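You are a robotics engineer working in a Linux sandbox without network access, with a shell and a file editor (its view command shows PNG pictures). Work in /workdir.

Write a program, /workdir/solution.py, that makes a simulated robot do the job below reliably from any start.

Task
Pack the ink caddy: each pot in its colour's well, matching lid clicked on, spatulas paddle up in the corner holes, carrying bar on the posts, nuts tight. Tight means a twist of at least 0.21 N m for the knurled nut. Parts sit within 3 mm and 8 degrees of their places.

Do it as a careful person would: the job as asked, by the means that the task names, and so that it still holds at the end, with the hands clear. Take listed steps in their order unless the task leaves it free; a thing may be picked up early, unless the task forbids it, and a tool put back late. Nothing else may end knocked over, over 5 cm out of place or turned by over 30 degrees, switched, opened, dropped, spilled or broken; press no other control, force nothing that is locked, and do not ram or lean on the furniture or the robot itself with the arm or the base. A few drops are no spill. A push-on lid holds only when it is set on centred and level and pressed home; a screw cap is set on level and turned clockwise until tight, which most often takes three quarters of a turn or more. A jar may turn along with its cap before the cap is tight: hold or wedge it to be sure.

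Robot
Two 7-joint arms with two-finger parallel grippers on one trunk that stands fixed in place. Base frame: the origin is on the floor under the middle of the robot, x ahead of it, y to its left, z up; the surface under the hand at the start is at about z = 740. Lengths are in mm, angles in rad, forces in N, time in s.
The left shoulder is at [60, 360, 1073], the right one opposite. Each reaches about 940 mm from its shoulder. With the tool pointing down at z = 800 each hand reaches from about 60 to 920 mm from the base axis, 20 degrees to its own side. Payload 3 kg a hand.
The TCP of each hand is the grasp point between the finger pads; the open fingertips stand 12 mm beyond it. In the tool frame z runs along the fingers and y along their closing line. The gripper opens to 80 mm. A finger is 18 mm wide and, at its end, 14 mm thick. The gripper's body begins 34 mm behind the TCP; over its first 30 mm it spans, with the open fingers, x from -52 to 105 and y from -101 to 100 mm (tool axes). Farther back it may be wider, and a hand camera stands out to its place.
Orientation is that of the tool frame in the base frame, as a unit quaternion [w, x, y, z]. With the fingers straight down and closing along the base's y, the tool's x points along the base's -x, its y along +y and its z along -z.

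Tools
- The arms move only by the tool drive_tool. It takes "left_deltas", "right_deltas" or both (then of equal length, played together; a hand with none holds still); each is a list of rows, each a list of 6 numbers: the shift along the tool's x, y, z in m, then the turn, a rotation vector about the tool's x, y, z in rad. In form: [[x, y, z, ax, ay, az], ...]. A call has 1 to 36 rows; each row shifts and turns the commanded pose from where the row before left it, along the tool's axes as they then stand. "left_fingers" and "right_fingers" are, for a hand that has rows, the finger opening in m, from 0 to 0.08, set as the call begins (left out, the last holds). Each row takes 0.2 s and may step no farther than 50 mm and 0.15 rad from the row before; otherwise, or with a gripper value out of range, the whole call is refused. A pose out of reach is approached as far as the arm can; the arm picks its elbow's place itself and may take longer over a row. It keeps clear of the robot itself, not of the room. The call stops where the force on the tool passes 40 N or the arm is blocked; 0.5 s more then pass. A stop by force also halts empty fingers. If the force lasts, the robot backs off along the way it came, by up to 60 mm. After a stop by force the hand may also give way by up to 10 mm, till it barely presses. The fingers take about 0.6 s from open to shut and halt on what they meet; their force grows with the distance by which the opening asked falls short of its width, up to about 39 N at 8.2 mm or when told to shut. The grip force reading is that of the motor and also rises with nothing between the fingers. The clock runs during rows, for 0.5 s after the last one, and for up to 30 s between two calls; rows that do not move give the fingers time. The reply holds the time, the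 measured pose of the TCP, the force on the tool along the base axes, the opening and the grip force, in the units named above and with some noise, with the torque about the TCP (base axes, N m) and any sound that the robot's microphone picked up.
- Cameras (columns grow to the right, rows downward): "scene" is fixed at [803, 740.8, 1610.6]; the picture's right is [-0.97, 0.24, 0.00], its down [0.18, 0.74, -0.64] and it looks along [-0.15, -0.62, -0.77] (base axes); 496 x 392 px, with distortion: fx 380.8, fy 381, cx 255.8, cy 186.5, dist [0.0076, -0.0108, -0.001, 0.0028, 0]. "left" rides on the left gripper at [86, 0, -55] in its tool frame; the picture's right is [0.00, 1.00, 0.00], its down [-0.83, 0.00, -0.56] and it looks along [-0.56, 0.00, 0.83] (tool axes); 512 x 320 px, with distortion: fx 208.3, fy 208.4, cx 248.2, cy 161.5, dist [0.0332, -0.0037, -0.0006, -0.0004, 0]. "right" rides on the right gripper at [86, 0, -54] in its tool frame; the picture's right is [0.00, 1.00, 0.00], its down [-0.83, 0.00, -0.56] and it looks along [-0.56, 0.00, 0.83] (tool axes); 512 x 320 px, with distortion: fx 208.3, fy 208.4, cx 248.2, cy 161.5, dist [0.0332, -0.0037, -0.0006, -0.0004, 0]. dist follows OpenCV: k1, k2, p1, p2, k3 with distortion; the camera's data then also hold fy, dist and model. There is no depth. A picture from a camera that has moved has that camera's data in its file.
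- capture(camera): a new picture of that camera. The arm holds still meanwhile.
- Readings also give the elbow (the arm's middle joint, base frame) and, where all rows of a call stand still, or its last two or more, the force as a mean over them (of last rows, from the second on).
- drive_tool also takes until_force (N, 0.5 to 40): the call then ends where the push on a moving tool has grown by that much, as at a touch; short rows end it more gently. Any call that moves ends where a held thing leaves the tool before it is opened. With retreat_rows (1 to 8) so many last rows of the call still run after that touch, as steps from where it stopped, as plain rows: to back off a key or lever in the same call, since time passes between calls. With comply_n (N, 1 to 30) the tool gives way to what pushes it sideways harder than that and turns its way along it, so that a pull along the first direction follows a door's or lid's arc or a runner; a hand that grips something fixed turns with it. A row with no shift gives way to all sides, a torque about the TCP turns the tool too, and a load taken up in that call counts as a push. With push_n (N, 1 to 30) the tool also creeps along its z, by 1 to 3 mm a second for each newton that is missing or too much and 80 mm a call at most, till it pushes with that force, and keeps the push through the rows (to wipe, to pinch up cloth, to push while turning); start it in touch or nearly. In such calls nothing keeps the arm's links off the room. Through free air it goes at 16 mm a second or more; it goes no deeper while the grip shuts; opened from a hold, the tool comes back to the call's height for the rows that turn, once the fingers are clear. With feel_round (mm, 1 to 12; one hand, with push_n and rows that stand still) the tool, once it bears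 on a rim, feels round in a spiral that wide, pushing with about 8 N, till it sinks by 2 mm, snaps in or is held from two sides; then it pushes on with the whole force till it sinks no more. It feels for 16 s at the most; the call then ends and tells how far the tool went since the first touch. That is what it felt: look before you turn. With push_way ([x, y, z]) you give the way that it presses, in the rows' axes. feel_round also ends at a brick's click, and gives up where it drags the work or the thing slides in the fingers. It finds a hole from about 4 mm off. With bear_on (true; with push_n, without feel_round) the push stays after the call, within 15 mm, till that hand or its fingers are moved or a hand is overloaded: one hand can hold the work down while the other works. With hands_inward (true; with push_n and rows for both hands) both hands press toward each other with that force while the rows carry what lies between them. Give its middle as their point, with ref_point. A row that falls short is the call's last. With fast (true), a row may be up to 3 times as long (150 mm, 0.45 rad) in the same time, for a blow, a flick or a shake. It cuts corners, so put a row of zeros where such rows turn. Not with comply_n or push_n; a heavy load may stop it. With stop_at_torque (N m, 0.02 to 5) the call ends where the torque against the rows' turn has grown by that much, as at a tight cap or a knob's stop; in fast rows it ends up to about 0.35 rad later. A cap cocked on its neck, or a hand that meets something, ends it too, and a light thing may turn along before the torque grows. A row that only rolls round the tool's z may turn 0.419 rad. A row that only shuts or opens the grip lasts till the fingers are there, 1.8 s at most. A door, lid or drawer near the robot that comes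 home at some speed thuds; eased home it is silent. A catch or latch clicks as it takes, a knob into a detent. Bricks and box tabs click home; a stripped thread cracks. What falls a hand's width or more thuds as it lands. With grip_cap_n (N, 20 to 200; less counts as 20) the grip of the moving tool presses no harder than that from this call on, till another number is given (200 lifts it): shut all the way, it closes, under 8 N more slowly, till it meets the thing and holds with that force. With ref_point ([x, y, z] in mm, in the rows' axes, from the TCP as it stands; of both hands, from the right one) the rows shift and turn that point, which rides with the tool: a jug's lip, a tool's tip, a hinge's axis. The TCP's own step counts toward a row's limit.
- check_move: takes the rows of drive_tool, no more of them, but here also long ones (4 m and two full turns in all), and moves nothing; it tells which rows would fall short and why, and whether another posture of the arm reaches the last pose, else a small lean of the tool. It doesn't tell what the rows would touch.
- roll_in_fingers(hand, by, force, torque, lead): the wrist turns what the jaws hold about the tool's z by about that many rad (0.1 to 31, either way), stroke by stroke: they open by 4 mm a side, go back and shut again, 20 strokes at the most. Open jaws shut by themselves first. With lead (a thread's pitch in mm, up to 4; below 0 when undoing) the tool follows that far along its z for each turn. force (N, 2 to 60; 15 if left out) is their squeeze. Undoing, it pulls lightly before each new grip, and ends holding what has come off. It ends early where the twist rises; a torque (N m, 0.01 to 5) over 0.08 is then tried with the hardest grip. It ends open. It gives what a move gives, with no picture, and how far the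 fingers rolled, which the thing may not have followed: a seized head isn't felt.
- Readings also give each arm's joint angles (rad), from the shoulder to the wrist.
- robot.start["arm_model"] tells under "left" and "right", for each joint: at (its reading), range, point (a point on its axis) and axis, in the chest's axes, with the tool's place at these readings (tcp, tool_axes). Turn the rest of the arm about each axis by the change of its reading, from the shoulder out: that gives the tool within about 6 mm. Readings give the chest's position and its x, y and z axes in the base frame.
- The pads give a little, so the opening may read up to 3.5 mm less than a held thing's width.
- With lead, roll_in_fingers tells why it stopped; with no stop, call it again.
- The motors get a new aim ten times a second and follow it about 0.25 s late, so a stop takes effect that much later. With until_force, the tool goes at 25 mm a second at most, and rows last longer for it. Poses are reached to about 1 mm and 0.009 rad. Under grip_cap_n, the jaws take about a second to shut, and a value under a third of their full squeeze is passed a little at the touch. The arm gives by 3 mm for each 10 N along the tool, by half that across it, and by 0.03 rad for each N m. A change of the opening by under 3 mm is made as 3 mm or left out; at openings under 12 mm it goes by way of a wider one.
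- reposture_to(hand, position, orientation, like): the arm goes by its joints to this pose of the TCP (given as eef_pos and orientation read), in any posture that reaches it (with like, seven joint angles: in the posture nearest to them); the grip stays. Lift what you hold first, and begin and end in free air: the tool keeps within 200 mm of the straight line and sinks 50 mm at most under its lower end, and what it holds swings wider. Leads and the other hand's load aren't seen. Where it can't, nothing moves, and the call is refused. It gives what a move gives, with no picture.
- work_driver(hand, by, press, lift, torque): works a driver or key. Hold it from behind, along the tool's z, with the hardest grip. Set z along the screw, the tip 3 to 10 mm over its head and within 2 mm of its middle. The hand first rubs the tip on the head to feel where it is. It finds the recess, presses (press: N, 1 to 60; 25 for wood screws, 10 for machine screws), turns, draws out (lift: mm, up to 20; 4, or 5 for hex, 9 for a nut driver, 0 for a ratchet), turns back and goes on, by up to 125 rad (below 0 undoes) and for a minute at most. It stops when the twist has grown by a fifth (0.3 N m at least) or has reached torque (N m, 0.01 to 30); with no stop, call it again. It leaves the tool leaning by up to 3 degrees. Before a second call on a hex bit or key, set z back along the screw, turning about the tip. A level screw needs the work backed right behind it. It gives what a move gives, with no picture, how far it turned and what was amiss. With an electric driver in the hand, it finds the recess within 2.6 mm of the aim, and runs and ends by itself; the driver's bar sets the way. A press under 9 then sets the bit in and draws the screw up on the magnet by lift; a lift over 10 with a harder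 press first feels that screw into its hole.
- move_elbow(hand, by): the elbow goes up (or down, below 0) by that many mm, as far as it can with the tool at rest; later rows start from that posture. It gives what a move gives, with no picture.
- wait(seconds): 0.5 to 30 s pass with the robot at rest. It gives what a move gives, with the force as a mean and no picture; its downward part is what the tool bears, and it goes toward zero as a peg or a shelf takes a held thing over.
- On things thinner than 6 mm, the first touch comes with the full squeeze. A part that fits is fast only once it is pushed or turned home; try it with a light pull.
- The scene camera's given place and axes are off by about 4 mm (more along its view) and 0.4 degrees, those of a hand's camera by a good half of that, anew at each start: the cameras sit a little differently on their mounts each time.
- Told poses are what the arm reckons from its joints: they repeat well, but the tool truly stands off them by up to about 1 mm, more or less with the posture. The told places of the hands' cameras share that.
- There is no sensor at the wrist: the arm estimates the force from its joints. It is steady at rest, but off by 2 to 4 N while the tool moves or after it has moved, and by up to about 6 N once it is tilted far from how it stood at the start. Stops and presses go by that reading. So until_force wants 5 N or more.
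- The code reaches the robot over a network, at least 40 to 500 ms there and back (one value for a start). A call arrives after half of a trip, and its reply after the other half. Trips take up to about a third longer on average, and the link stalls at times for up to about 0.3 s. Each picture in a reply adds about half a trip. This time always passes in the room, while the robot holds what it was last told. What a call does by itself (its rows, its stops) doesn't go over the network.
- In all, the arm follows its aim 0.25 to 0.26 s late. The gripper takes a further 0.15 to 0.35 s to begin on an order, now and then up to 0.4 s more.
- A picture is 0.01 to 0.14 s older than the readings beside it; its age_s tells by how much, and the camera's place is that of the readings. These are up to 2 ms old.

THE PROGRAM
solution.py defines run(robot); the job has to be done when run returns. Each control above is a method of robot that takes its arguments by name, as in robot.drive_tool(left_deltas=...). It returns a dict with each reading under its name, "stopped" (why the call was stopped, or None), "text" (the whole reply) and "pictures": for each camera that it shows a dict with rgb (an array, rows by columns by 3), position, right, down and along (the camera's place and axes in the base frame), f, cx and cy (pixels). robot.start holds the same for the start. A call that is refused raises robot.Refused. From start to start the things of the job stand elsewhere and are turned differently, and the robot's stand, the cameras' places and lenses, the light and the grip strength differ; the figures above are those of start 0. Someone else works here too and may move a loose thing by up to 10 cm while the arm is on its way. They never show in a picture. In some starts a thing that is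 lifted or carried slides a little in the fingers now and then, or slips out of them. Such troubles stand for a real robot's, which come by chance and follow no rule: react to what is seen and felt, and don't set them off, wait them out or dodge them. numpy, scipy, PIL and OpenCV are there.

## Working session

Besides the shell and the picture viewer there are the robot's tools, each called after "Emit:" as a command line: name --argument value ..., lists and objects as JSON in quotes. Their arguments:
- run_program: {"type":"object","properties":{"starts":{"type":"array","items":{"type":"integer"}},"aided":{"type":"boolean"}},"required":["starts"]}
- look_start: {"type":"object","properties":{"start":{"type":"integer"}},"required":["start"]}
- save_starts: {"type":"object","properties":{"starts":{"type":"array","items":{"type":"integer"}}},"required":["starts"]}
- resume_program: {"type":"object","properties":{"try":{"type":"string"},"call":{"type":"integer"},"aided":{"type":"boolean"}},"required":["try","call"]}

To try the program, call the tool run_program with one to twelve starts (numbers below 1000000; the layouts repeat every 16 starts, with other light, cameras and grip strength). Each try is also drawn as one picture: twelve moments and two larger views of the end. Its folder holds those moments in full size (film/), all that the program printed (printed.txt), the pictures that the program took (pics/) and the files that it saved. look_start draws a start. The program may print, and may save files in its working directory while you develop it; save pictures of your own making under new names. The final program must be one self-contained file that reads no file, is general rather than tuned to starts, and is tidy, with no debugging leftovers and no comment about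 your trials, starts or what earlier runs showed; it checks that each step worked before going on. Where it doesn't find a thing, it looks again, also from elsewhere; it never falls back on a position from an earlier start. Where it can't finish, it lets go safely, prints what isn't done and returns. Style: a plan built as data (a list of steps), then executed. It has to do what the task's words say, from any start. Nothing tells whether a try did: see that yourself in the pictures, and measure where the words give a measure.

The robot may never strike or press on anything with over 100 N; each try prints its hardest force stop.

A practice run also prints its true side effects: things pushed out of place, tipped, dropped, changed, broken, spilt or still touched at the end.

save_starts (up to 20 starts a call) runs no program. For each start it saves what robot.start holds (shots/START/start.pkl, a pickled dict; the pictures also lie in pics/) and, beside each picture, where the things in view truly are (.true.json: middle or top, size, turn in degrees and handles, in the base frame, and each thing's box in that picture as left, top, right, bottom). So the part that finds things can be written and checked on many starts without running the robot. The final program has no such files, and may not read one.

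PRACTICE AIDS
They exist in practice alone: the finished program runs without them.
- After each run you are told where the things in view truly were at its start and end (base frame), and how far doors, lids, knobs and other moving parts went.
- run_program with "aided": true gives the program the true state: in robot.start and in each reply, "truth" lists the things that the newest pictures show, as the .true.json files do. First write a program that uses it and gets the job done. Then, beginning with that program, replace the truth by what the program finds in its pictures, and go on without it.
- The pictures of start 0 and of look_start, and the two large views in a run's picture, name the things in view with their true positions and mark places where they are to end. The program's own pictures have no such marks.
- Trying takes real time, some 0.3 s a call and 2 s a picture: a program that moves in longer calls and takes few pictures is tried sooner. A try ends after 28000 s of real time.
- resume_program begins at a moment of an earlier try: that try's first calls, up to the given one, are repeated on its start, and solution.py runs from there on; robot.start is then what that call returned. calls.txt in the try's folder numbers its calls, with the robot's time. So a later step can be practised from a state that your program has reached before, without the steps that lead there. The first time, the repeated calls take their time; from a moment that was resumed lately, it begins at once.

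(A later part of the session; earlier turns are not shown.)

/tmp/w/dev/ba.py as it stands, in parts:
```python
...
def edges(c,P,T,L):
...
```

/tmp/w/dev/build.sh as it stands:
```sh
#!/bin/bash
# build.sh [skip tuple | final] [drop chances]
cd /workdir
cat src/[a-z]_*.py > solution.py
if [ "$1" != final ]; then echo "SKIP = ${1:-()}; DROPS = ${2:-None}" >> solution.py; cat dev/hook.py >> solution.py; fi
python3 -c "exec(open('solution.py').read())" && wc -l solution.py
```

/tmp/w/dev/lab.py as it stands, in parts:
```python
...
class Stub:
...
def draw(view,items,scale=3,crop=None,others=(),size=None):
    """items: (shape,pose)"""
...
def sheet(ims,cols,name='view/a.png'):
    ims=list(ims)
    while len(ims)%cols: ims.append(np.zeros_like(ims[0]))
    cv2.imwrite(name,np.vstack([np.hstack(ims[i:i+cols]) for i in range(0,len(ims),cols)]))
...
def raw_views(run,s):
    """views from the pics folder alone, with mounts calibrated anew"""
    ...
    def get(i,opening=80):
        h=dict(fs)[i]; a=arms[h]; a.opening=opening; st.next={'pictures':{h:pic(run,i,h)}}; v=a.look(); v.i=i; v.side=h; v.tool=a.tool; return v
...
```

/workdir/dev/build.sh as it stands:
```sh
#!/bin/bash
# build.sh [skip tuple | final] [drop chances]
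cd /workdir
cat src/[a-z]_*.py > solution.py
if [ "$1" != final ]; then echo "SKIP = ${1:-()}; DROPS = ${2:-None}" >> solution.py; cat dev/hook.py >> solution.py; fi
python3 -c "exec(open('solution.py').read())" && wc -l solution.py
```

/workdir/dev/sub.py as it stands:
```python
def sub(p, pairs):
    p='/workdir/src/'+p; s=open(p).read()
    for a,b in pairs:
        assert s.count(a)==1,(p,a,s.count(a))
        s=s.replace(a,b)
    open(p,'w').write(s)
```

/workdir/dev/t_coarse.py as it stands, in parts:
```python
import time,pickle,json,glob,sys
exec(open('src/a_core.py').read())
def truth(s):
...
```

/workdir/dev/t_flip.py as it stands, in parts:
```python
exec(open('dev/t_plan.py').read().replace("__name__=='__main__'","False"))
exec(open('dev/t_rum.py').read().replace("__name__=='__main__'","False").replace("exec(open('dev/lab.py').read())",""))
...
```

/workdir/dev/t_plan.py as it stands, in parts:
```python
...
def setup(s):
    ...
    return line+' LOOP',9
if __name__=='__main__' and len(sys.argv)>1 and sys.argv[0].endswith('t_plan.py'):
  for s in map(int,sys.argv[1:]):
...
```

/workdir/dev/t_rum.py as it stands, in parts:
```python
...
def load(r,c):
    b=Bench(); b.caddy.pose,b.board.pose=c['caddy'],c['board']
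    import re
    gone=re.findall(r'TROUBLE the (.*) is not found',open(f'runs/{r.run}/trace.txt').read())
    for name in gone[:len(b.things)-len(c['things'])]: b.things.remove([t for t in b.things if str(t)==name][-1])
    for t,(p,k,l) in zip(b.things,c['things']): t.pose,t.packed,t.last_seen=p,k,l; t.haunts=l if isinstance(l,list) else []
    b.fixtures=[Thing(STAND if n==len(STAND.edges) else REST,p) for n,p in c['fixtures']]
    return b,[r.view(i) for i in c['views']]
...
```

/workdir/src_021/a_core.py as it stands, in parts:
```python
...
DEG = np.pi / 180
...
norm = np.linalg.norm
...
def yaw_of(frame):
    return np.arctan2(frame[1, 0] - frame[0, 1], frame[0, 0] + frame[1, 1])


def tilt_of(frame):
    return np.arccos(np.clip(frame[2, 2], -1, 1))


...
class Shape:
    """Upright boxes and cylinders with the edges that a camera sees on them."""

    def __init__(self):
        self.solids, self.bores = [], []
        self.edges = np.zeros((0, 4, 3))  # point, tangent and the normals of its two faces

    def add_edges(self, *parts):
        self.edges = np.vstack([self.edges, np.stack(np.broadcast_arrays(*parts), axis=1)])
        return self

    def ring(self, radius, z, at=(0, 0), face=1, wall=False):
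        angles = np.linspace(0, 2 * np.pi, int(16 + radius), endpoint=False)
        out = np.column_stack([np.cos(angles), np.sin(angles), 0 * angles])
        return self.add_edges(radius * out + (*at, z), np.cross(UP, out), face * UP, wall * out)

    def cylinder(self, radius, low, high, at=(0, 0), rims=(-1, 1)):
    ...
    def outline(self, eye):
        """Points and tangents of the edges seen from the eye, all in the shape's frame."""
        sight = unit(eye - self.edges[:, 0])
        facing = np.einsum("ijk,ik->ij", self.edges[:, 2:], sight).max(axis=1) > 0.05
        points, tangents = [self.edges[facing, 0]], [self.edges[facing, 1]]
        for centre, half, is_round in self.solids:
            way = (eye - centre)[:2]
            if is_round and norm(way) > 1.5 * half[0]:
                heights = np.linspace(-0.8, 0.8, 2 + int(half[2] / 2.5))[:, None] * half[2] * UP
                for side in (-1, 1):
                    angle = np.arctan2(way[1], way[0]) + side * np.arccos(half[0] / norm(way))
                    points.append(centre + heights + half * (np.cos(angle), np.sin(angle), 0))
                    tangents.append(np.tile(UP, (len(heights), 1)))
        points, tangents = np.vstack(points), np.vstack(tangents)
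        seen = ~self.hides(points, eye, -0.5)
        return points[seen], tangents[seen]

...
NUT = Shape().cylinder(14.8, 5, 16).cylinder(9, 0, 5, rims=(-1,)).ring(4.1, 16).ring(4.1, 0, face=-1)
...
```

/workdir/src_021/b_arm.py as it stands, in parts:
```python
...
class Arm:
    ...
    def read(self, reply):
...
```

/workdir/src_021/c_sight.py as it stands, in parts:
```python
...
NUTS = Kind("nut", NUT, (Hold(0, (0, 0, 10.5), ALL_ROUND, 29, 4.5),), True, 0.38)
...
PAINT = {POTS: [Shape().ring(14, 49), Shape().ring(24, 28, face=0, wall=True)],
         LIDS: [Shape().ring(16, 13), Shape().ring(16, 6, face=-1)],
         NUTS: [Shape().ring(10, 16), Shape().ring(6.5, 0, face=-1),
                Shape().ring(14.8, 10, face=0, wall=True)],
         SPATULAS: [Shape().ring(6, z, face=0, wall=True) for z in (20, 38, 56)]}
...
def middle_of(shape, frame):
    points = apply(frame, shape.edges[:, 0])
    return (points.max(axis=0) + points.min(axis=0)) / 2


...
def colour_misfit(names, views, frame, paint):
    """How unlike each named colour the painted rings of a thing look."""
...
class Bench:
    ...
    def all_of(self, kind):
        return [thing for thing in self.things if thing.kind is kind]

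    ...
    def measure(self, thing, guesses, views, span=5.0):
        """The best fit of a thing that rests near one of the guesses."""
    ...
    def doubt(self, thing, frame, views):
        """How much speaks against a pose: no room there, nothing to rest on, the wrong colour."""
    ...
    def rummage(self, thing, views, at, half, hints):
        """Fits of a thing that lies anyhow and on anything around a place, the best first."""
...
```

View /workdir/runs/021_start184/film.png

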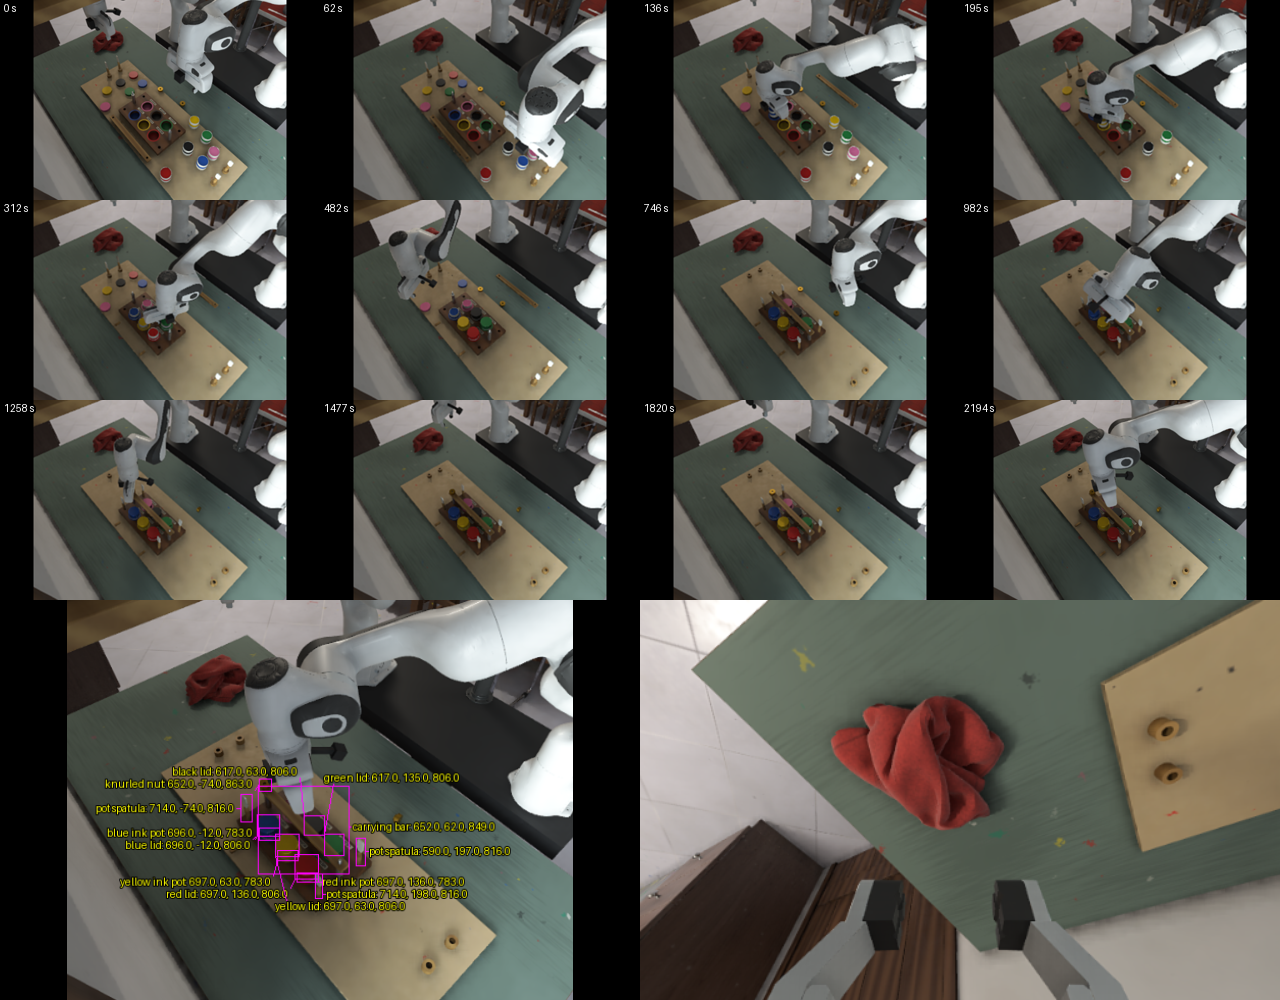

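```bash
cd /workdir; cat dev/pics.py; python3 - <<'E'
import json,glob,os
calls={int(l.split()[0]):l.split()[1:] for l in open('runs/021_start184/calls.txt')}
out=[]
for f in sorted(glob.glob('runs/021_start184/pics/*.json')):
    if 'true' in f: continue
    i=int(os.path.basename(f).split('_')[0]); d=json.load(open(f))
    if i>300: out.append(f"{i}{f.split('_')[-1][0]} t{calls[i][0]} {[round(x) for x in d['position']]}")
print(len(out)); print(' | '.join(out))
print([i for i,c in calls.items() if c[-1] not in('drive_tool','capture')])
E
```

```text
import sys,glob,cv2,os,pickle,numpy as np
"""pics.py scale cols run:idx ... -> view/a.png (idx: python expr of call numbers)"""
sc,cols=float(sys.argv[1]),int(sys.argv[2]); ims=[]
for a in sys.argv[3:]:
    run,idx=a.split(':',1); idx=eval(idx); idx=[idx] if isinstance(idx,int) else idx
    log=pickle.load(open(f'runs/{run}/log.pkl','rb')); fs=sorted((int(os.path.basename(f).split('_')[0]),f) for f in glob.glob(f'runs/{run}/pics/*.png'))
    files=dict(zip([i for i,l in enumerate(log) if l[0]=='capture'],[f for k,f in fs if k]))
    for i in idx:
        if i in files:
            im=cv2.resize(cv2.imread(files[i]),(int(512*sc),int(320*sc)),interpolation=cv2.INTER_CUBIC if sc>1 else cv2.INTER_AREA)
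            cv2.putText(im,f"{run[9:]}#{i}",(4,14),0,0.5,(0,255,255),1); ims.append(im)
while len(ims)%cols: ims.append(np.zeros_like(ims[0]))
cv2.imwrite('view/a.png',np.vstack([np.hstack(ims[i:i+cols]) for i in range(0,len(ims),cols)])); print(len(ims))Traceback (most recent call last):
  File "<stdin>", line 7, in <module>
KeyError: 906
```

```bash
cd /workdir; dev/build.sh "()"
```

```text
1957 solution.py
```

Emit:
run_program --starts '[184,183]'

```text
start 184: the program ran to its end; ended at 1210 s after 415 calls; force stops 0; side effects: none; picture: runs/022_start184/film.png
truly, at the start (base frame, mm): red ink pot middle [771.0, 305.0, 777.0], turned 92.0 degrees; yellow ink pot middle [503.0, 210.0, 777.0], turned 6.0 degrees; blue ink pot middle [621.0, 370.0, 777.0], turned -90.0 degrees; green ink pot middle [518.0, 302.0, 777.0], turned -74.0 degrees; black ink pot middle [621.0, 285.0, 777.0], turned -90.0 degrees; pink ink pot middle [554.0, 374.0, 777.0], turned 83.0 degrees; pot spatula middle [566.0, 455.0, 810.0], turned -90.0 degrees; pot spatula middle [641.0, 455.0, 810.0], turned -90.0 degrees; pot spatula middle [566.0, -340.0, 810.0], turned -90.0 degrees; pot spatula middle [641.0, -340.0, 810.0], turned -90.0 degrees; carrying bar middle [783.0, 60.0, 765.0], turned -90.0 degrees; red lid middle [531.0, -253.0, 758.0], turned -90.0 degrees; yellow lid middle [711.0, -253.0, 758.0], turned -90.0 degrees; blue lid middle [531.0, -165.0, 758.0], turned -90.0 degrees; green lid middle [621.0, -165.0, 758.0], turned -90.0 degrees; black lid middle [621.0, -253.0, 758.0], turned -90.0 degrees
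truly, at the end (base frame, mm): red ink pot middle [696.0, 134.0, 783.0], turned 124.0 degrees; yellow ink pot middle [695.0, 61.0, 783.0], turned 26.0 degrees; blue ink pot middle [696.0, -14.0, 783.0], turned -100.0 degrees; green ink pot middle [615.0, 134.0, 783.0], turned -83.0 degrees; black ink pot middle [615.0, 60.0, 783.0], turned -110.0 degrees; pink ink pot middle [615.0, -14.0, 783.0], turned 44.0 degrees; pot spatula middle [588.0, 196.0, 816.0], turned -89.0 degrees; pot spatula middle [712.0, 196.0, 816.0], turned -90.0 degrees; pot spatula middle [591.0, -77.0, 816.0], turned -90.0 degrees; pot spatula middle [713.0, -75.0, 816.0], turned -89.0 degrees; carrying bar middle [651.0, 60.0, 849.0], turned -90.0 degrees; red lid middle [696.0, 134.0, 806.0], turned -20.0 degrees; yellow lid middle [695.0, 61.0, 806.0], turned -70.0 degrees; blue lid middle [696.0, -14.0, 806.0], turned -99.0 degrees; green lid middle [615.0, 134.0, 806.0], turned -69.0 degrees; black lid middle [615.0, 60.0, 806.0], turned -59.0 degrees
The caddy is packed.
real 1647 cpu 42 troubles 0

start 183: the program ran to its end; ended at 1160 s after 423 calls; force stops 0; side effects: none; picture: runs/022_start183/film.png
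truly, at the start (base frame, mm): red ink pot middle [691.0, 239.0, 777.0], turned 66.0 degrees; yellow ink pot middle [490.0, 230.0, 777.0], turned -114.0 degrees; blue ink pot middle [736.0, 332.0, 777.0], turned 12.0 degrees; green ink pot middle [615.0, 235.0, 777.0], turned -106.0 degrees; black ink pot middle [779.0, 258.0, 777.0], turned -98.0 degrees; pink ink pot middle [639.0, 320.0, 777.0], turned -5.0 degrees; pot spatula middle [566.0, 405.0, 810.0], turned -90.0 degrees; pot spatula middle [641.0, 405.0, 810.0], turned -90.0 degrees; pot spatula middle [566.0, -390.0, 810.0], turned -90.0 degrees; pot spatula middle [641.0, -390.0, 810.0], turned -90.0 degrees; carrying bar middle [783.0, 10.0, 765.0], turned -90.0 degrees; red lid middle [522.0, -277.0, 758.0], turned -171.0 degrees; yellow lid middle [719.0, -305.0, 758.0], turned 86.0 degrees; blue lid middle [487.0, -193.0, 758.0], turned 161.0 degrees; green lid middle [581.0, -201.0, 758.0], turned 89.0 degrees; black lid middle [604.0, -284.0, 758.0], turned 103.0 degrees
truly, at the end (base frame, mm): red ink pot middle [695.0, 83.0, 783.0], turned 58.0 degrees; yellow ink pot middle [694.0, 11.0, 783.0], turned -104.0 degrees; blue ink pot middle [694.0, -64.0, 783.0], turned -48.0 degrees; green ink pot middle [614.0, 83.0, 783.0], turned -116.0 degrees; black ink pot middle [615.0, 11.0, 783.0], turned -118.0 degrees; pink ink pot middle [614.0, -64.0, 783.0], turned -76.0 degrees; pot spatula middle [588.0, 147.0, 816.0], turned -90.0 degrees; pot spatula middle [712.0, 146.0, 816.0], turned -90.0 degrees; pot spatula middle [587.0, -126.0, 816.0], turned -90.0 degrees; pot spatula middle [713.0, -126.0, 816.0], turned -89.0 degrees; carrying bar middle [651.0, 10.0, 849.0], turned -90.0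 degrees; red lid middle [695.0, 83.0, 806.0], turned -142.0 degrees; yellow lid middle [694.0, 11.0, 806.0], turned 116.0 degrees; blue lid middle [694.0, -64.0, 806.0], turned 151.0 degrees; green lid middle [614.0, 83.0, 806.0], turned 109.0 degrees; black lid middle [615.0, 11.0, 806.0], turned 114.0 degrees
The caddy is packed.
real 1570 cpu 48 troubles 1
```

```bash
cd /workdir; dev/build.sh final; cat > dev/cams.py <<'E'
"""cams.py RUN from [to]: capture list of a clean run with the TCP under each camera"""
import json,glob,os,sys,numpy as np
run=sys.argv[1]; lo=int(sys.argv[2]); hi=int(sys.argv[3]) if len(sys.argv)>3 else 10**6
calls=[l.split() for l in open(f'runs/{run}/calls.txt')]; caps=[c for c in calls if c[-1]=='capture']
fs=sorted((int(os.path.basename(f).split('_')[0]),f) for f in glob.glob(f'runs/{run}/pics/*.json') if 'true' not in f); fs=[f for f in fs if f[0]]
out=[]
for c,(k,f) in zip(caps,fs):
    d=json.load(open(f)); r,dn,al=(np.array(d[x]) for x in('right','down','along'))
    x=-.83*dn-.56*al; z=-.56*dn+.83*al; tcp=np.array(d['position'])-86*x+54.5*z
    if lo<=int(c[0])<=hi: out.append(f"{c[0]}{f.split('_')[-1][0]} t{float(c[1]):.0f} [{tcp[0]:.0f} {tcp[1]:.0f} {tcp[2]:.0f}] l{np.degrees(np.arccos(min(1,-z[2]/np.linalg.norm(z)))):.0f}")
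print(' | '.join(out)); print('rolls',[c[0] for c in calls if c[-1] not in('drive_tool','capture') and lo<=int(c[0])<=hi])
E
python3 dev/cams.py 021_start184 300
```

```text
1817 solution.py
300l t634 [714 198 892] l0 | 305l t642 [714 196 926] l0 | 307l t645 [567 456 920] l0 | 314l t658 [591 197 891] l0 | 319l t667 [590 196 926] l0 | 322l t676 [326 121 821] l1 | 329l t688 [652 120 894] l0 | 334l t698 [651 120 924] l0 | 337l t706 [453 81 821] l0 | 347l t725 [652 60 978] l6 | 349l t728 [483 212 993] l6 | 351l t732 [482 211 993] l6 | 353l t737 [481 211 993] l6 | 355l t742 [438 169 914] l6 | 357l t746 [439 169 913] l6 | 359l t750 [439 171 913] l6 | 362l t777 [439 170 824] l32 | 369l t792 [416 154 769] l52 | 374l t799 [419 155 820] l53 | 382l t818 [654 60 977] l6 | 384l t821 [417 165 994] l6 | 386l t825 [416 164 993] l6 | 388l t829 [415 166 993] l6 | 390l t834 [420 61 993] l6 | 392l t839 [421 58 993] l6 | 394l t843 [422 61 993] l6 | 396l t849 [415 166 913] l6 | 398l t853 [418 164 913] l6 | 400l t857 [416 164 914] l6 | 402l t860 [420 299 993] l6 | 404l t864 [421 299 993] l6 | 406l t868 [422 301 993] l6 | 408l t873 [415 164 913] l6 | 410l t877 [416 164 914] l6 | 412l t881 [416 163 914] l6 | 414l t885 [640 60 992] l6 | 416l t889 [641 59 994] l5 | 418l t893 [641 61 994] l6 | 420l t899 [642 301 993] l6 | 422l t903 [642 300 994] l6 | 424l t907 [640 300 994] l6 | 426l t914 [422 -180 995] l6 | 428l t918 [421 -180 993] l5 | 430l t922 [422 -180 993] l6 | 432l t929 [422 541 993] l6 | 434l t933 [422 539 993] l6 | 436l t937 [421 541 993] l6 | 439r t949 [641 -181 992] l6 | 441r t953 [641 -179 991] l6 | 443r t957 [640 -179 993] l6 | 446l t969 [641 540 994] l6 | 448l t973 [641 540 994] l6 | 450l t977 [641 540 993] l6 | 452l t983 [735 107 991] l36 | 454l t987 [734 107 994] l28 | 456l t991 [734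 109 992] l28 | 458l t996 [778 307 995] l18 | 460l t1000 [778 306 994] l17 | 462l t1004 [777 306 993] l26 | 465r t1017 [763 -204 990] l21 | 467r t1022 [763 -200 993] l21 | 469r t1025 [762 -202 991] l29 | 472l t1037 [762 517 995] l22 | 474l t1041 [762 518 994] l21 | 476l t1045 [762 517 993] l30 | 481r t1063 [422 -421 992] l6 | 483r t1067 [421 -419 992] l6 | 485r t1071 [420 -419 992] l6 | 487r t1076 [639 -420 993] l6 | 489r t1080 [641 -420 993] l6 | 491r t1084 [641 -420 992] l6 | 493r t1088 [641 -339 912] l6 | 495r t1093 [644 -338 911] l6 | 497r t1097 [641 -338 913] l6 | 499r t1100 [565 -339 912] l6 | 501r t1105 [567 -341 912] l6 | 503r t1108 [565 -341 913] l6 | 505r t1112 [779 -415 992] l18 | 507r t1116 [777 -413 993] l18 | 509r t1121 [778 -413 992] l26 | 512r t1130 [484 -62 833] l0 | 519r t1144 [650 -75 894] l1 | 540r t1350 [651 -75 940] l0 | 543r t1374 [642 -338 834] l49 | 545r t1378 [643 -340 993] l6 | 547r t1382 [643 -339 991] l6 | 549r t1386 [641 -338 992] l6 | 551r t1391 [639 -340 912] l6 | 553r t1395 [640 -340 912] l5 | 555r t1399 [640 -341 912] l6 | 557r t1402 [568 -340 912] l6 | 559r t1406 [569 -340 912] l6 | 561r t1410 [568 -339 913] l6 | 563r t1414 [640 -419 992] l6 | 565r t1418 [641 -419 992] l6 | 567r t1422 [641 -420 992] l6 | 569r t1427 [642 -338 912] l6 | 571r t1430 [643 -339 913] l5 | 573r t1434 [642 -337 912] l6 | 575r t1438 [564 -338 913] l6 | 577r t1442 [565 -338 913] l6 | 579r t1446 [566 -340 912] l6 | 581r t1450 [640 -180 992] l6 | 583r t1454 [641 -179 992] l6 | 585r t1458 [640 -180 992] l6 | 587r t1464 [777 -414 994] l26 | 589r t1468 [778 -412 992] l17 | 591r t1472 [779 -415 993] l18 | 593r t1477 [420 -420 993] l6 | 595r t1481 [421 -420 993] l6 | 597r t1485 [420 -419 993] l6 | 599r t1490 [762 -203 992] l29 | 601r t1494 [763 -201 992] l21 | 603r t1498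 [763 -202 993] l22 | 607r t1508 [421 -180 992] l5 | 609r t1512 [421 -179 992] l6 | 611r t1516 [420 -180 992] l6 | 613r t1521 [641 59 993] l6 | 615r t1525 [641 61 993] l6 | 617r t1529 [642 60 993] l6 | 620l t1542 [733 107 994] l28 | 622l t1545 [735 107 993] l28 | 624l t1549 [733 108 993] l36 | 626l t1555 [420 60 993] l6 | 628l t1559 [421 59 993] l6 | 630l t1563 [421 60 994] l6 | 634l t1574 [416 165 913] l6 | 636l t1578 [417 165 913] l5 | 638l t1582 [416 164 914] l6 | 640l t1586 [640 300 994] l6 | 642l t1590 [642 299 994] l6 | 644l t1594 [641 301 993] l6 | 646l t1600 [778 306 992] l18 | 648l t1604 [778 306 994] l17 | 650l t1608 [777 306 994] l26 | 652l t1613 [420 298 992] l6 | 654l t1617 [422 299 994] l6 | 656l t1621 [421 301 993] l5 | 658l t1626 [415 164 914] l6 | 660l t1629 [416 163 913] l6 | 662l t1633 [415 163 914] l6 | 664l t1638 [641 540 994] l6 | 666l t1642 [642 540 993] l6 | 668l t1646 [641 541 993] l6 | 670l t1650 [762 518 994] l22 | 672l t1654 [764 518 993] l21 | 674l t1658 [761 517 993] l29 | 676l t1663 [421 538 991] l6 | 678l t1667 [422 540 994] l6 | 680l t1671 [422 541 994] l6 | 684r t1693 [641 -339 833] l7 | 694l t1714 [652 61 977] l6 | 699r t1725 [639 -336 992] l6 | 701r t1729 [637 -335 993] l6 | 703r t1733 [637 -334 993] l6 | 705r t1738 [640 -339 913] l6 | 707r t1742 [642 -339 913] l6 | 709r t1746 [641 -340 912] l6 | 711r t1750 [641 -420 992] l5 | 713r t1754 [641 -419 993] l6 | 715r t1758 [640 -420 992] l6 | 717r t1762 [640 -338 911] l6 | 719r t1767 [642 -339 913] l6 | 721r t1770 [641 -340 913] l6 | 723r t1774 [565 -340 912] l6 | 725r t1778 [566 -340 913] l6 | 727r t1782 [564 -339 912] l6 | 729r t1787 [640 -180 992] l6 | 731r t1791 [641 -180 992] l6 | 733r t1795 [641 -180 992] l6 | 735r t1801 [421 -422 992] l6 | 737r t1805 [422 -419 992] l6 | 739r t1809 [419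 -420 992] l6 | 743r t1823 [778 -416 992] l18 | 745r t1827 [779 -413 993] l17 | 747r t1831 [777 -414 992] l26 | 749r t1836 [421 -180 991] l6 | 751r t1840 [421 -178 993] l6 | 753r t1844 [421 -180 992] l6 | 755r t1850 [763 -201 993] l22 | 757r t1854 [763 -201 993] l21 | 759r t1858 [762 -202 992] l29 | 763r t1873 [640 60 995] l6 | 765r t1878 [641 61 992] l6 | 767r t1882 [640 61 992] l6 | 769r t1888 [421 61 993] l6 | 771r t1892 [420 61 992] l6 | 773r t1896 [421 60 993] l6 | 776l t1907 [736 112 992] l29 | 778l t1912 [733 106 993] l28 | 780l t1916 [733 107 993] l37 | 782l t1921 [640 300 993] l5 | 784l t1925 [641 299 994] l6 | 786l t1929 [642 301 994] l6 | 788l t1935 [421 302 994] l6 | 790l t1939 [421 299 994] l6 | 792l t1943 [420 299 994] l6 | 794l t1948 [778 306 993] l26 | 796l t1952 [778 306 994] l17 | 798l t1956 [778 308 994] l18 | 800l t1961 [640 541 994] l6 | 802l t1965 [642 540 994] l6 | 804l t1969 [641 539 992] l6 | 806l t1974 [642 455 913] l6 | 808l t1978 [643 457 914] l6 | 810l t1981 [641 457 912] l6 | 812l t1985 [566 456 913] l6 | 814l t1989 [567 456 914] l6 | 816l t1993 [566 455 912] l6 | 818l t1997 [421 540 994] l6 | 820l t2001 [422 539 993] l6 | 822l t2005 [421 541 994] l6 | 824l t2011 [763 519 993] l22 | 826l t2016 [762 517 993] l21 | 828l t2020 [761 517 993] l30 | 832r t2038 [567 -338 832] l1 | 842l t2058 [650 60 977] l6 | 845r t2066 [565 -342 992] l6 | 847r t2070 [565 -338 992] l6 | 849r t2074 [563 -339 993] l5 | 851r t2079 [568 -340 912] l6 | 853r t2083 [568 -340 912] l6 | 855r t2087 [567 -341 912] l6 | 858r t2100 [568 -346 836] l8 | 868l t2119 [655 60 977] l6 | 871r t2126 [569 -342 993] l6 | 873r t2130 [569 -338 992] l6 | 875r t2134 [568 -339 992] l6 | 877r t2140 [643 -338 911] l6 | 879r t2144 [644 -339 913] l6 | 881r t2148 [642 -338 912] l6 | 884r t2171 [644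 -336 833] l46 | 894l t2190 [652 61 974] l6
rolls ['380', '479', '522', '524', '526', '528', '530', '532', '534', '536', '605', '632', '696', '741', '761']
```

```bash
cd /workdir; cat > dev/cpics.py <<'E'
"""cpics.py scale cols RUN call,call,... [crop x0,y0,x1,y1]: pictures of a clean run by call number"""
import sys,glob,cv2,os,numpy as np
sc,cols,run=float(sys.argv[1]),int(sys.argv[2]),sys.argv[3]; idx=eval(sys.argv[4]); crop=eval(sys.argv[5]) if len(sys.argv)>5 else (0,0,512,320)
caps=[int(l.split()[0]) for l in open(f'runs/{run}/calls.txt') if l.split()[-1]=='capture']
fs=[f for k,f in sorted((int(os.path.basename(f).split('_')[0]),f) for f in glob.glob(f'runs/{run}/pics/*.png')) if k]; files=dict(zip(caps,fs)); ims=[]
for i in idx:
    im=cv2.imread(files[i])[crop[1]:crop[3],crop[0]:crop[2]]; im=cv2.resize(im,None,fx=sc,fy=sc,interpolation=cv2.INTER_CUBIC); cv2.putText(im,f"#{i}",(4,14),0,0.5,(0,255,255),1); ims.append(im)
while len(ims)%cols: ims.append(np.zeros_like(ims[0]))
cv2.imwrite('view/a.png',np.vstack([np.hstack(ims[i:i+cols]) for i in range(0,len(ims),cols)]))
E
python3 dev/cpics.py 1.5 4 021_start184 "337,355,357,359,362,369,374,384,396,398,400,634" "140,60,360,280"
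```

```text
(no output)
```

View /workdir/view/a.png

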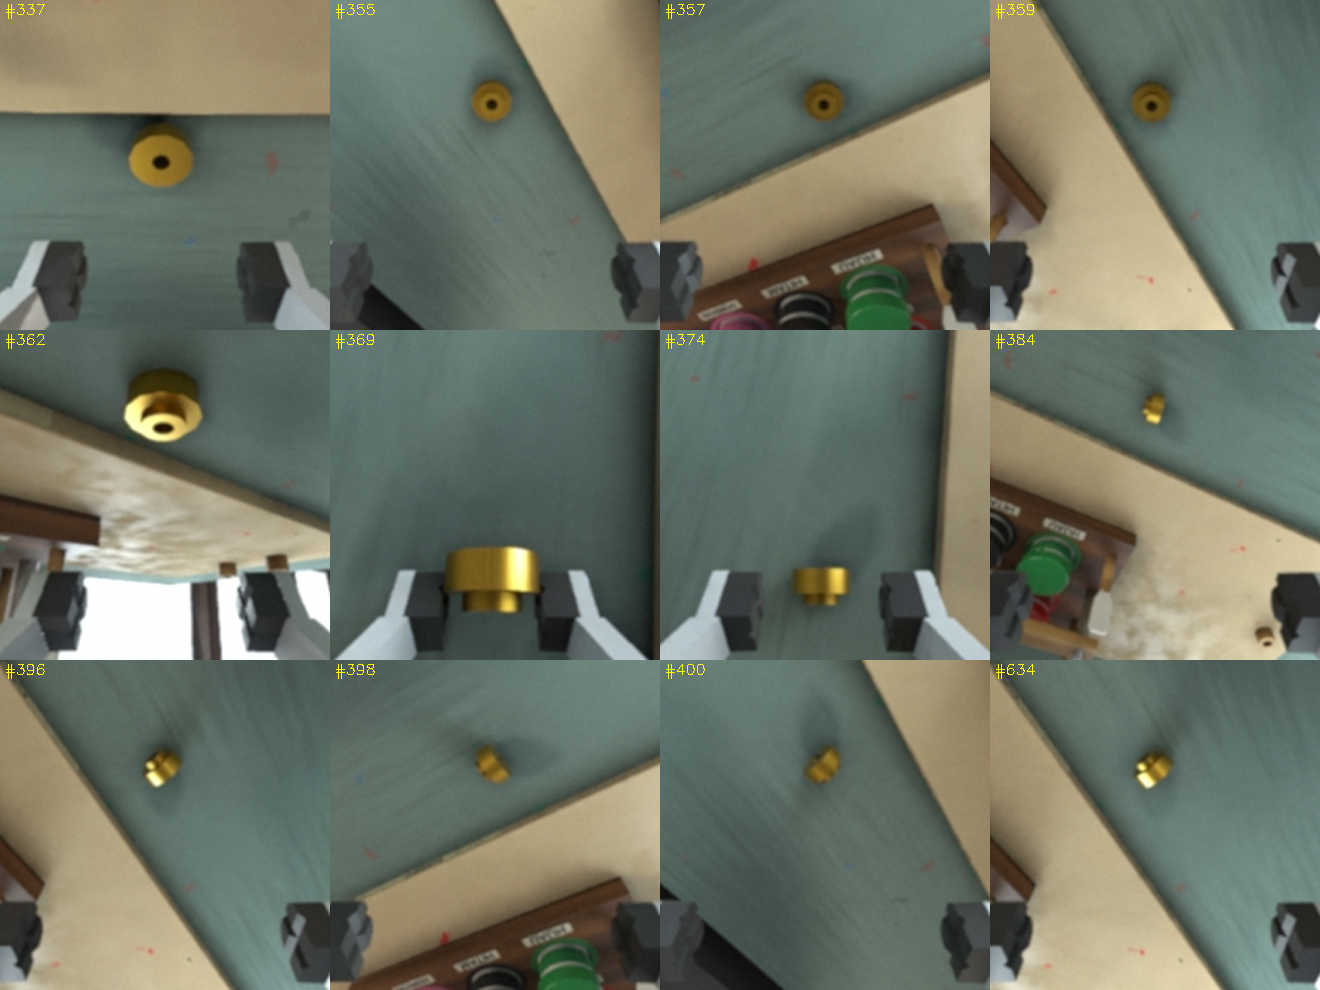

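```bash
cd /workdir; sed -n 58,100p dev/lab.py
```

```text
        h=dict(fs)[i]; a=arms[h]; a.opening=opening; st.next={'pictures':{h:pic(run,i,h)}}; v=a.look(); v.i=i; v.side=h; v.tool=a.tool; return v
    cad={}
    for h,a in arms.items():
        a.mount,cad[h]=calibrate([get(i) for i,c in [f for f in fs if f[1]==h][:4]],true_caddy(s))
    return get,fs,cad
class Run:
    """a logged run: r.view(call) gives the calibrated View of that capture"""
    def __init__(s,run):
        s.run=run; s.log=pickle.load(open(f'runs/{run}/log.pkl','rb')); s.n=int(run.split('start')[1])
        fs=sorted((int(os.path.basename(f).split('_')[0]),f) for f in glob.glob(f'runs/{run}/pics/*.png'))
        caps=[i for i,l in enumerate(s.log) if l[0]=='capture']; s.files=dict(zip(caps,[f for k,f in fs if k]))
        for c,p in s.log[0][2]['pictures'].items(): p['rgb']=cv2.imread(f'runs/{run}/pics/000_{c}.png')[...,::-1]
        s.stub=Stub(s.log[0][2]); s.arms={h:Arm(s.stub,h) for h in('left','right')}; s.caddy={}
        for h,a in s.arms.items():
            try: a.mount,s.caddy[h]=calibrate([s.view(i) for i in caps if s.log[i][1]['camera']==h and i<40][:4],true_caddy(s.n))
            except Trouble: pass
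    def reply(s,i):
        n,kw,r=s.log[i]
        if n=='capture': r['pictures'][kw['camera']]['rgb']=cv2.imread(s.files[i])[...,::-1]
        return r
    def view(s,i):
        h=s.log[i][1]['camera']; a=s.arms[h]; j=max(k for k in range(i) if s.log[k][0] not in('capture','check_move')); a.read(s.log[j][2])
        s.stub.next=s.reply(i); v=a.look(); v.i=i; v.side=h; v.tool=a.tool; v.opening=a.opening; return v
```

```bash
cd /workdir; cat >> dev/lab.py <<'E'
class Clean:
    """a run without log: c.view(call, opening)"""
    def __init__(s,run):
        s.n=int(run.split('start')[1]); s.get,fs,s.caddy=raw_views(run,s.n)
        caps=[int(l.split()[0]) for l in open(f'runs/{run}/calls.txt') if l.split()[-1]=='capture']; s.k=dict(zip(caps,[k for k,h in fs]))
    def view(s,i,opening=80):
        v=s.get(s.k[i],opening); v.i=i; return v
E
cat > dev/t_184.py <<'E'
exec(open('dev/t_plan.py').read().replace("__name__=='__main__'","False"))
np.set_printoptions(precision=1)
def P(f): return f"[{f[0,3]:.1f} {f[1,3]:.1f} {f[2,3]:.1f} y{yaw_of(f)/DEG:.0f} t{tilt_of(f)/DEG:.0f}]"
c=Clean('021_start184'); p=setup(184%16); b=p.bench
for t in b.things: t.pose=None
nut=b.all_of(NUTS)[0]; ims=[]
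for calls,at,half in (((384,386,388),(417,165,772),130),((396,398,400),(416,164,755),16),((408,410,412),(416,164,755),16),((634,636,638),(416,164,755),16),((493,495,497),(641,-339,760),16),((499,501,503),(566,-339,760),16),((551,553,555),(641,-339,760),16),((851,853,855),(566,-339,760),16)):
    views=[c.view(i) for i in calls]; fits=b.rummage(nut,views,np.array(at,float),half,[])
    print(calls,*[f"{P(f.pose)} s{f.support:.2f} n{f.count} doubt{b.doubt(nut,f.pose,views):.2f} col{colour_misfit([None],views,f.pose,PAINT[NUTS])[0]:.2f} |" for f in fits[:2]])
    m=middle_of(NUT,fits[0].pose); ims+=[draw(v,[(NUT,fits[0].pose)],crop=(m,28),size=200) for v in views]
sheet(ims,6)
E
python3 dev/t_184.py
```

```text
(384, 386, 388) [418.4 155.7 752.4 y100 t92] s0.32 n204 doubt0.00 col0.07 | [467.5 145.0 762.5 y-1 t70] s0.21 n234 doubt0.00 col0.18 |
(396, 398, 400) [418.2 155.7 754.0 y100 t91] s0.35 n272 doubt0.00 col0.12 | [418.3 155.6 752.5 y101 t90] s0.34 n272 doubt0.00 col0.14 |
(408, 410, 412) [418.5 155.8 754.4 y100 t91] s0.33 n273 doubt0.00 col0.06 | [418.5 156.0 753.5 y-79 t89] s0.32 n268 doubt0.00 col0.07 |
(634, 636, 638) [418.0 155.9 754.9 y100 t91] s0.35 n271 doubt0.00 col0.13 | [417.2 156.3 753.4 y-83 t90] s0.31 n269 doubt0.00 col0.11 |
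(493, 495, 497) [641.0 -337.9 765.9 y-65 t171] s0.43 n80 doubt0.00 col0.09 | [638.7 -343.3 763.1 y-90 t6] s0.31 n200 doubt0.00 col0.09 |
(499, 501, 503) [568.4 -338.2 750.2 y-179 t13] s0.45 n108 doubt0.00 col0.08 | [560.3 -335.8 760.3 y-59 t38] s0.32 n192 doubt0.00 col0.07 |
(551, 553, 555) [640.4 -340.2 755.8 y-180 t7] s0.36 n200 doubt0.00 col0.08 | [640.6 -339.8 763.4 y-137 t128] s0.31 n103 doubt0.02 col0.15 |
(851, 853, 855) [568.0 -342.1 771.1 y178 t173] s0.39 n188 doubt0.00 col0.09 | [567.2 -340.7 762.3 y-60 t5] s0.34 n197 doubt0.00 col0.06 |
```

View /workdir/view/a.png

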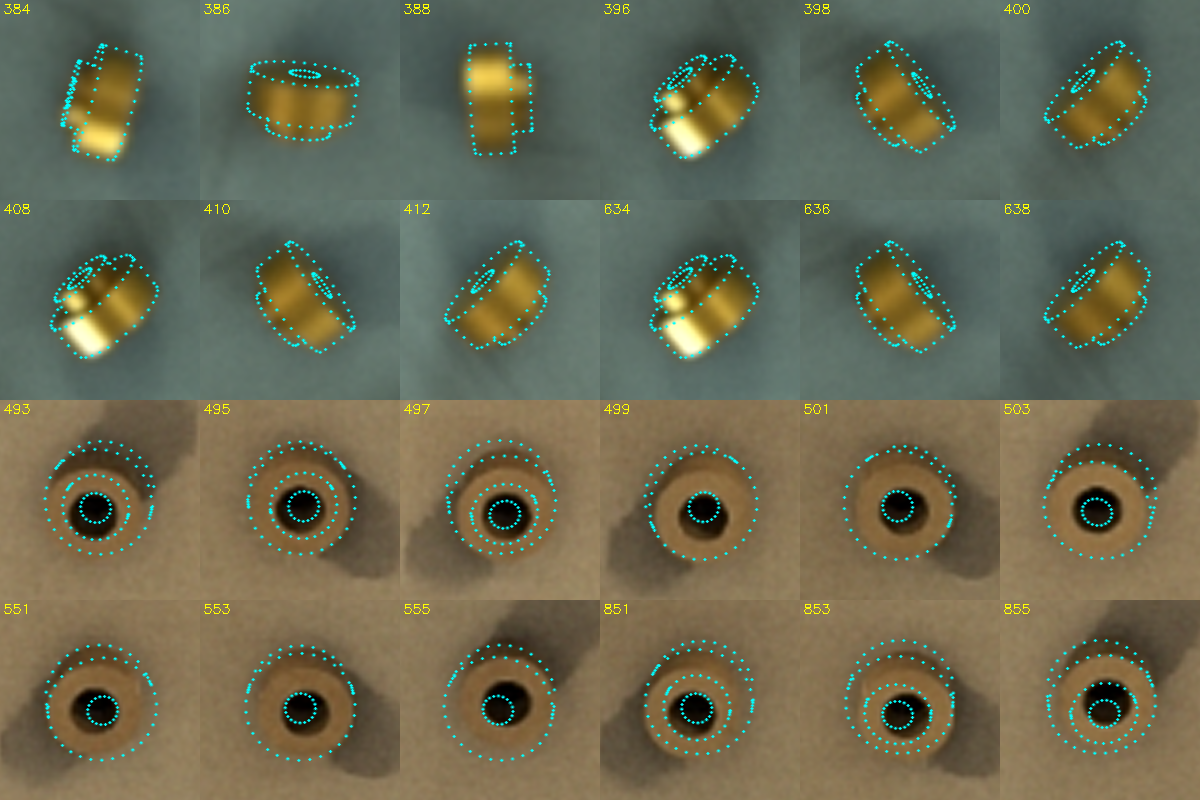

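```bash
cd /workdir; python3 - <<'E'
exec(open('/workdir/dev/sub.py').read())
sub('a_core.py',[
('''    """Upright boxes and cylinders with the edges that a camera sees on them."""

    def __init__(self):
        self.solids, self.bores = [], []
''','''    """Upright boxes and cylinders with the edges that a camera sees on them.

    grazing is the sine of the flattest angle under which a face still shows its edges.
    """

    def __init__(self, grazing=0.05):
        self.solids, self.bores, self.grazing = [], [], grazing
'''),
(".max(axis=1) > 0.05\n",".max(axis=1) > self.grazing\n"),
])
E
cat > dev/t_184b.py <<'E'
exec(open('dev/t_184.py').read().split("for calls,at")[0])
sets=[([c.view(i) for i in calls],np.array(at,float),half) for calls,at,half in (((384,386,388),(417,165,772),130),((396,398,400),(416,164,755),16),((634,636,638),(416,164,755),16),((355,357,359),(438,170,750),16),((493,495,497),(641,-339,760),16),((499,501,503),(566,-339,760),16))]
v374=c.view(374,38)
for g in (.05,.2,.3,.4,.5):
    NUT.grazing=g; out=[]
    for views,at,half in sets:
        fits=b.rummage(nut,views,at,half,[]); f=fits[0]; out.append(f"{P(f.pose)} s{f.support:.2f} n{f.count}")
        if len(out)==2: fr=f.pose
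    f=b.measure(nut,[fr],[v374],12.5)
    print(g,' | '.join(out),'| confirm',P(f.pose),f"s{f.support:.2f} n{f.count}")
E
python3 dev/t_184b.py
```

```text
0.05 [418.4 155.7 752.4 y100 t92] s0.32 n204 | [418.2 155.7 754.0 y100 t91] s0.35 n272 | [418.0 155.9 754.9 y100 t91] s0.35 n271 | [438.7 170.1 756.1 y176 t178] s0.61 n303 | [641.0 -337.9 765.9 y-65 t171] s0.43 n80 | [568.4 -338.2 750.2 y-179 t13] s0.45 n108 | confirm [417.6 156.0 754.0 y99 t91] s0.40 n52
0.2 [418.2 156.1 752.1 y-76 t90] s0.30 n183 | [418.3 155.8 753.9 y100 t91] s0.37 n224 | [418.2 156.3 753.8 y-80 t89] s0.38 n226 | [438.7 170.1 756.0 y-30 t178] s0.61 n286 | [641.5 -337.3 767.8 y-95 t175] s0.39 n69 | [563.3 -340.9 756.1 y-180 t4] s0.33 n184 | confirm [417.5 156.0 753.9 y100 t91] s0.39 n50
0.3 [417.4 172.8 759.5 y-77 t92] s0.24 n151 | [417.9 155.6 753.7 y100 t91] s0.38 n135 | [418.0 156.1 753.1 y-81 t90] s0.42 n130 | [438.7 170.0 755.8 y-99 t177] s0.60 n269 | [642.8 -335.6 768.5 y-96 t178] s0.45 n69 | [562.5 -338.8 754.3 y-150 t1] s0.35 n73 | confirm [417.6 155.9 753.8 y100 t91] s0.41 n46
0.4 [418.2 155.7 754.2 y100 t92] s0.34 n133 | [418.0 155.6 753.6 y100 t91] s0.40 n125 | [418.1 156.1 753.2 y-80 t89] s0.43 n125 | [438.7 170.0 755.8 y-103 t177] s0.60 n267 | [642.8 -335.6 768.5 y-107 t179] s0.45 n69 | [564.0 -349.6 756.8 y-89 t47] s0.34 n94 | confirm [417.6 155.9 753.7 y99 t91] s0.41 n44
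0.5 [418.2 155.7 754.1 y100 t92] s0.35 n120 | [417.9 155.5 753.7 y100 t91] s0.40 n116 | [418.3 156.3 753.5 y-79 t89] s0.44 n111 | [438.7 170.0 755.8 y-103 t177] s0.60 n267 | [642.8 -335.6 768.5 y-107 t179] s0.45 n69 | [563.0 -339.9 754.5 y-150 t3] s0.32 n94 | confirm [417.5 155.8 753.7 y99 t91] s0.43 n40
```

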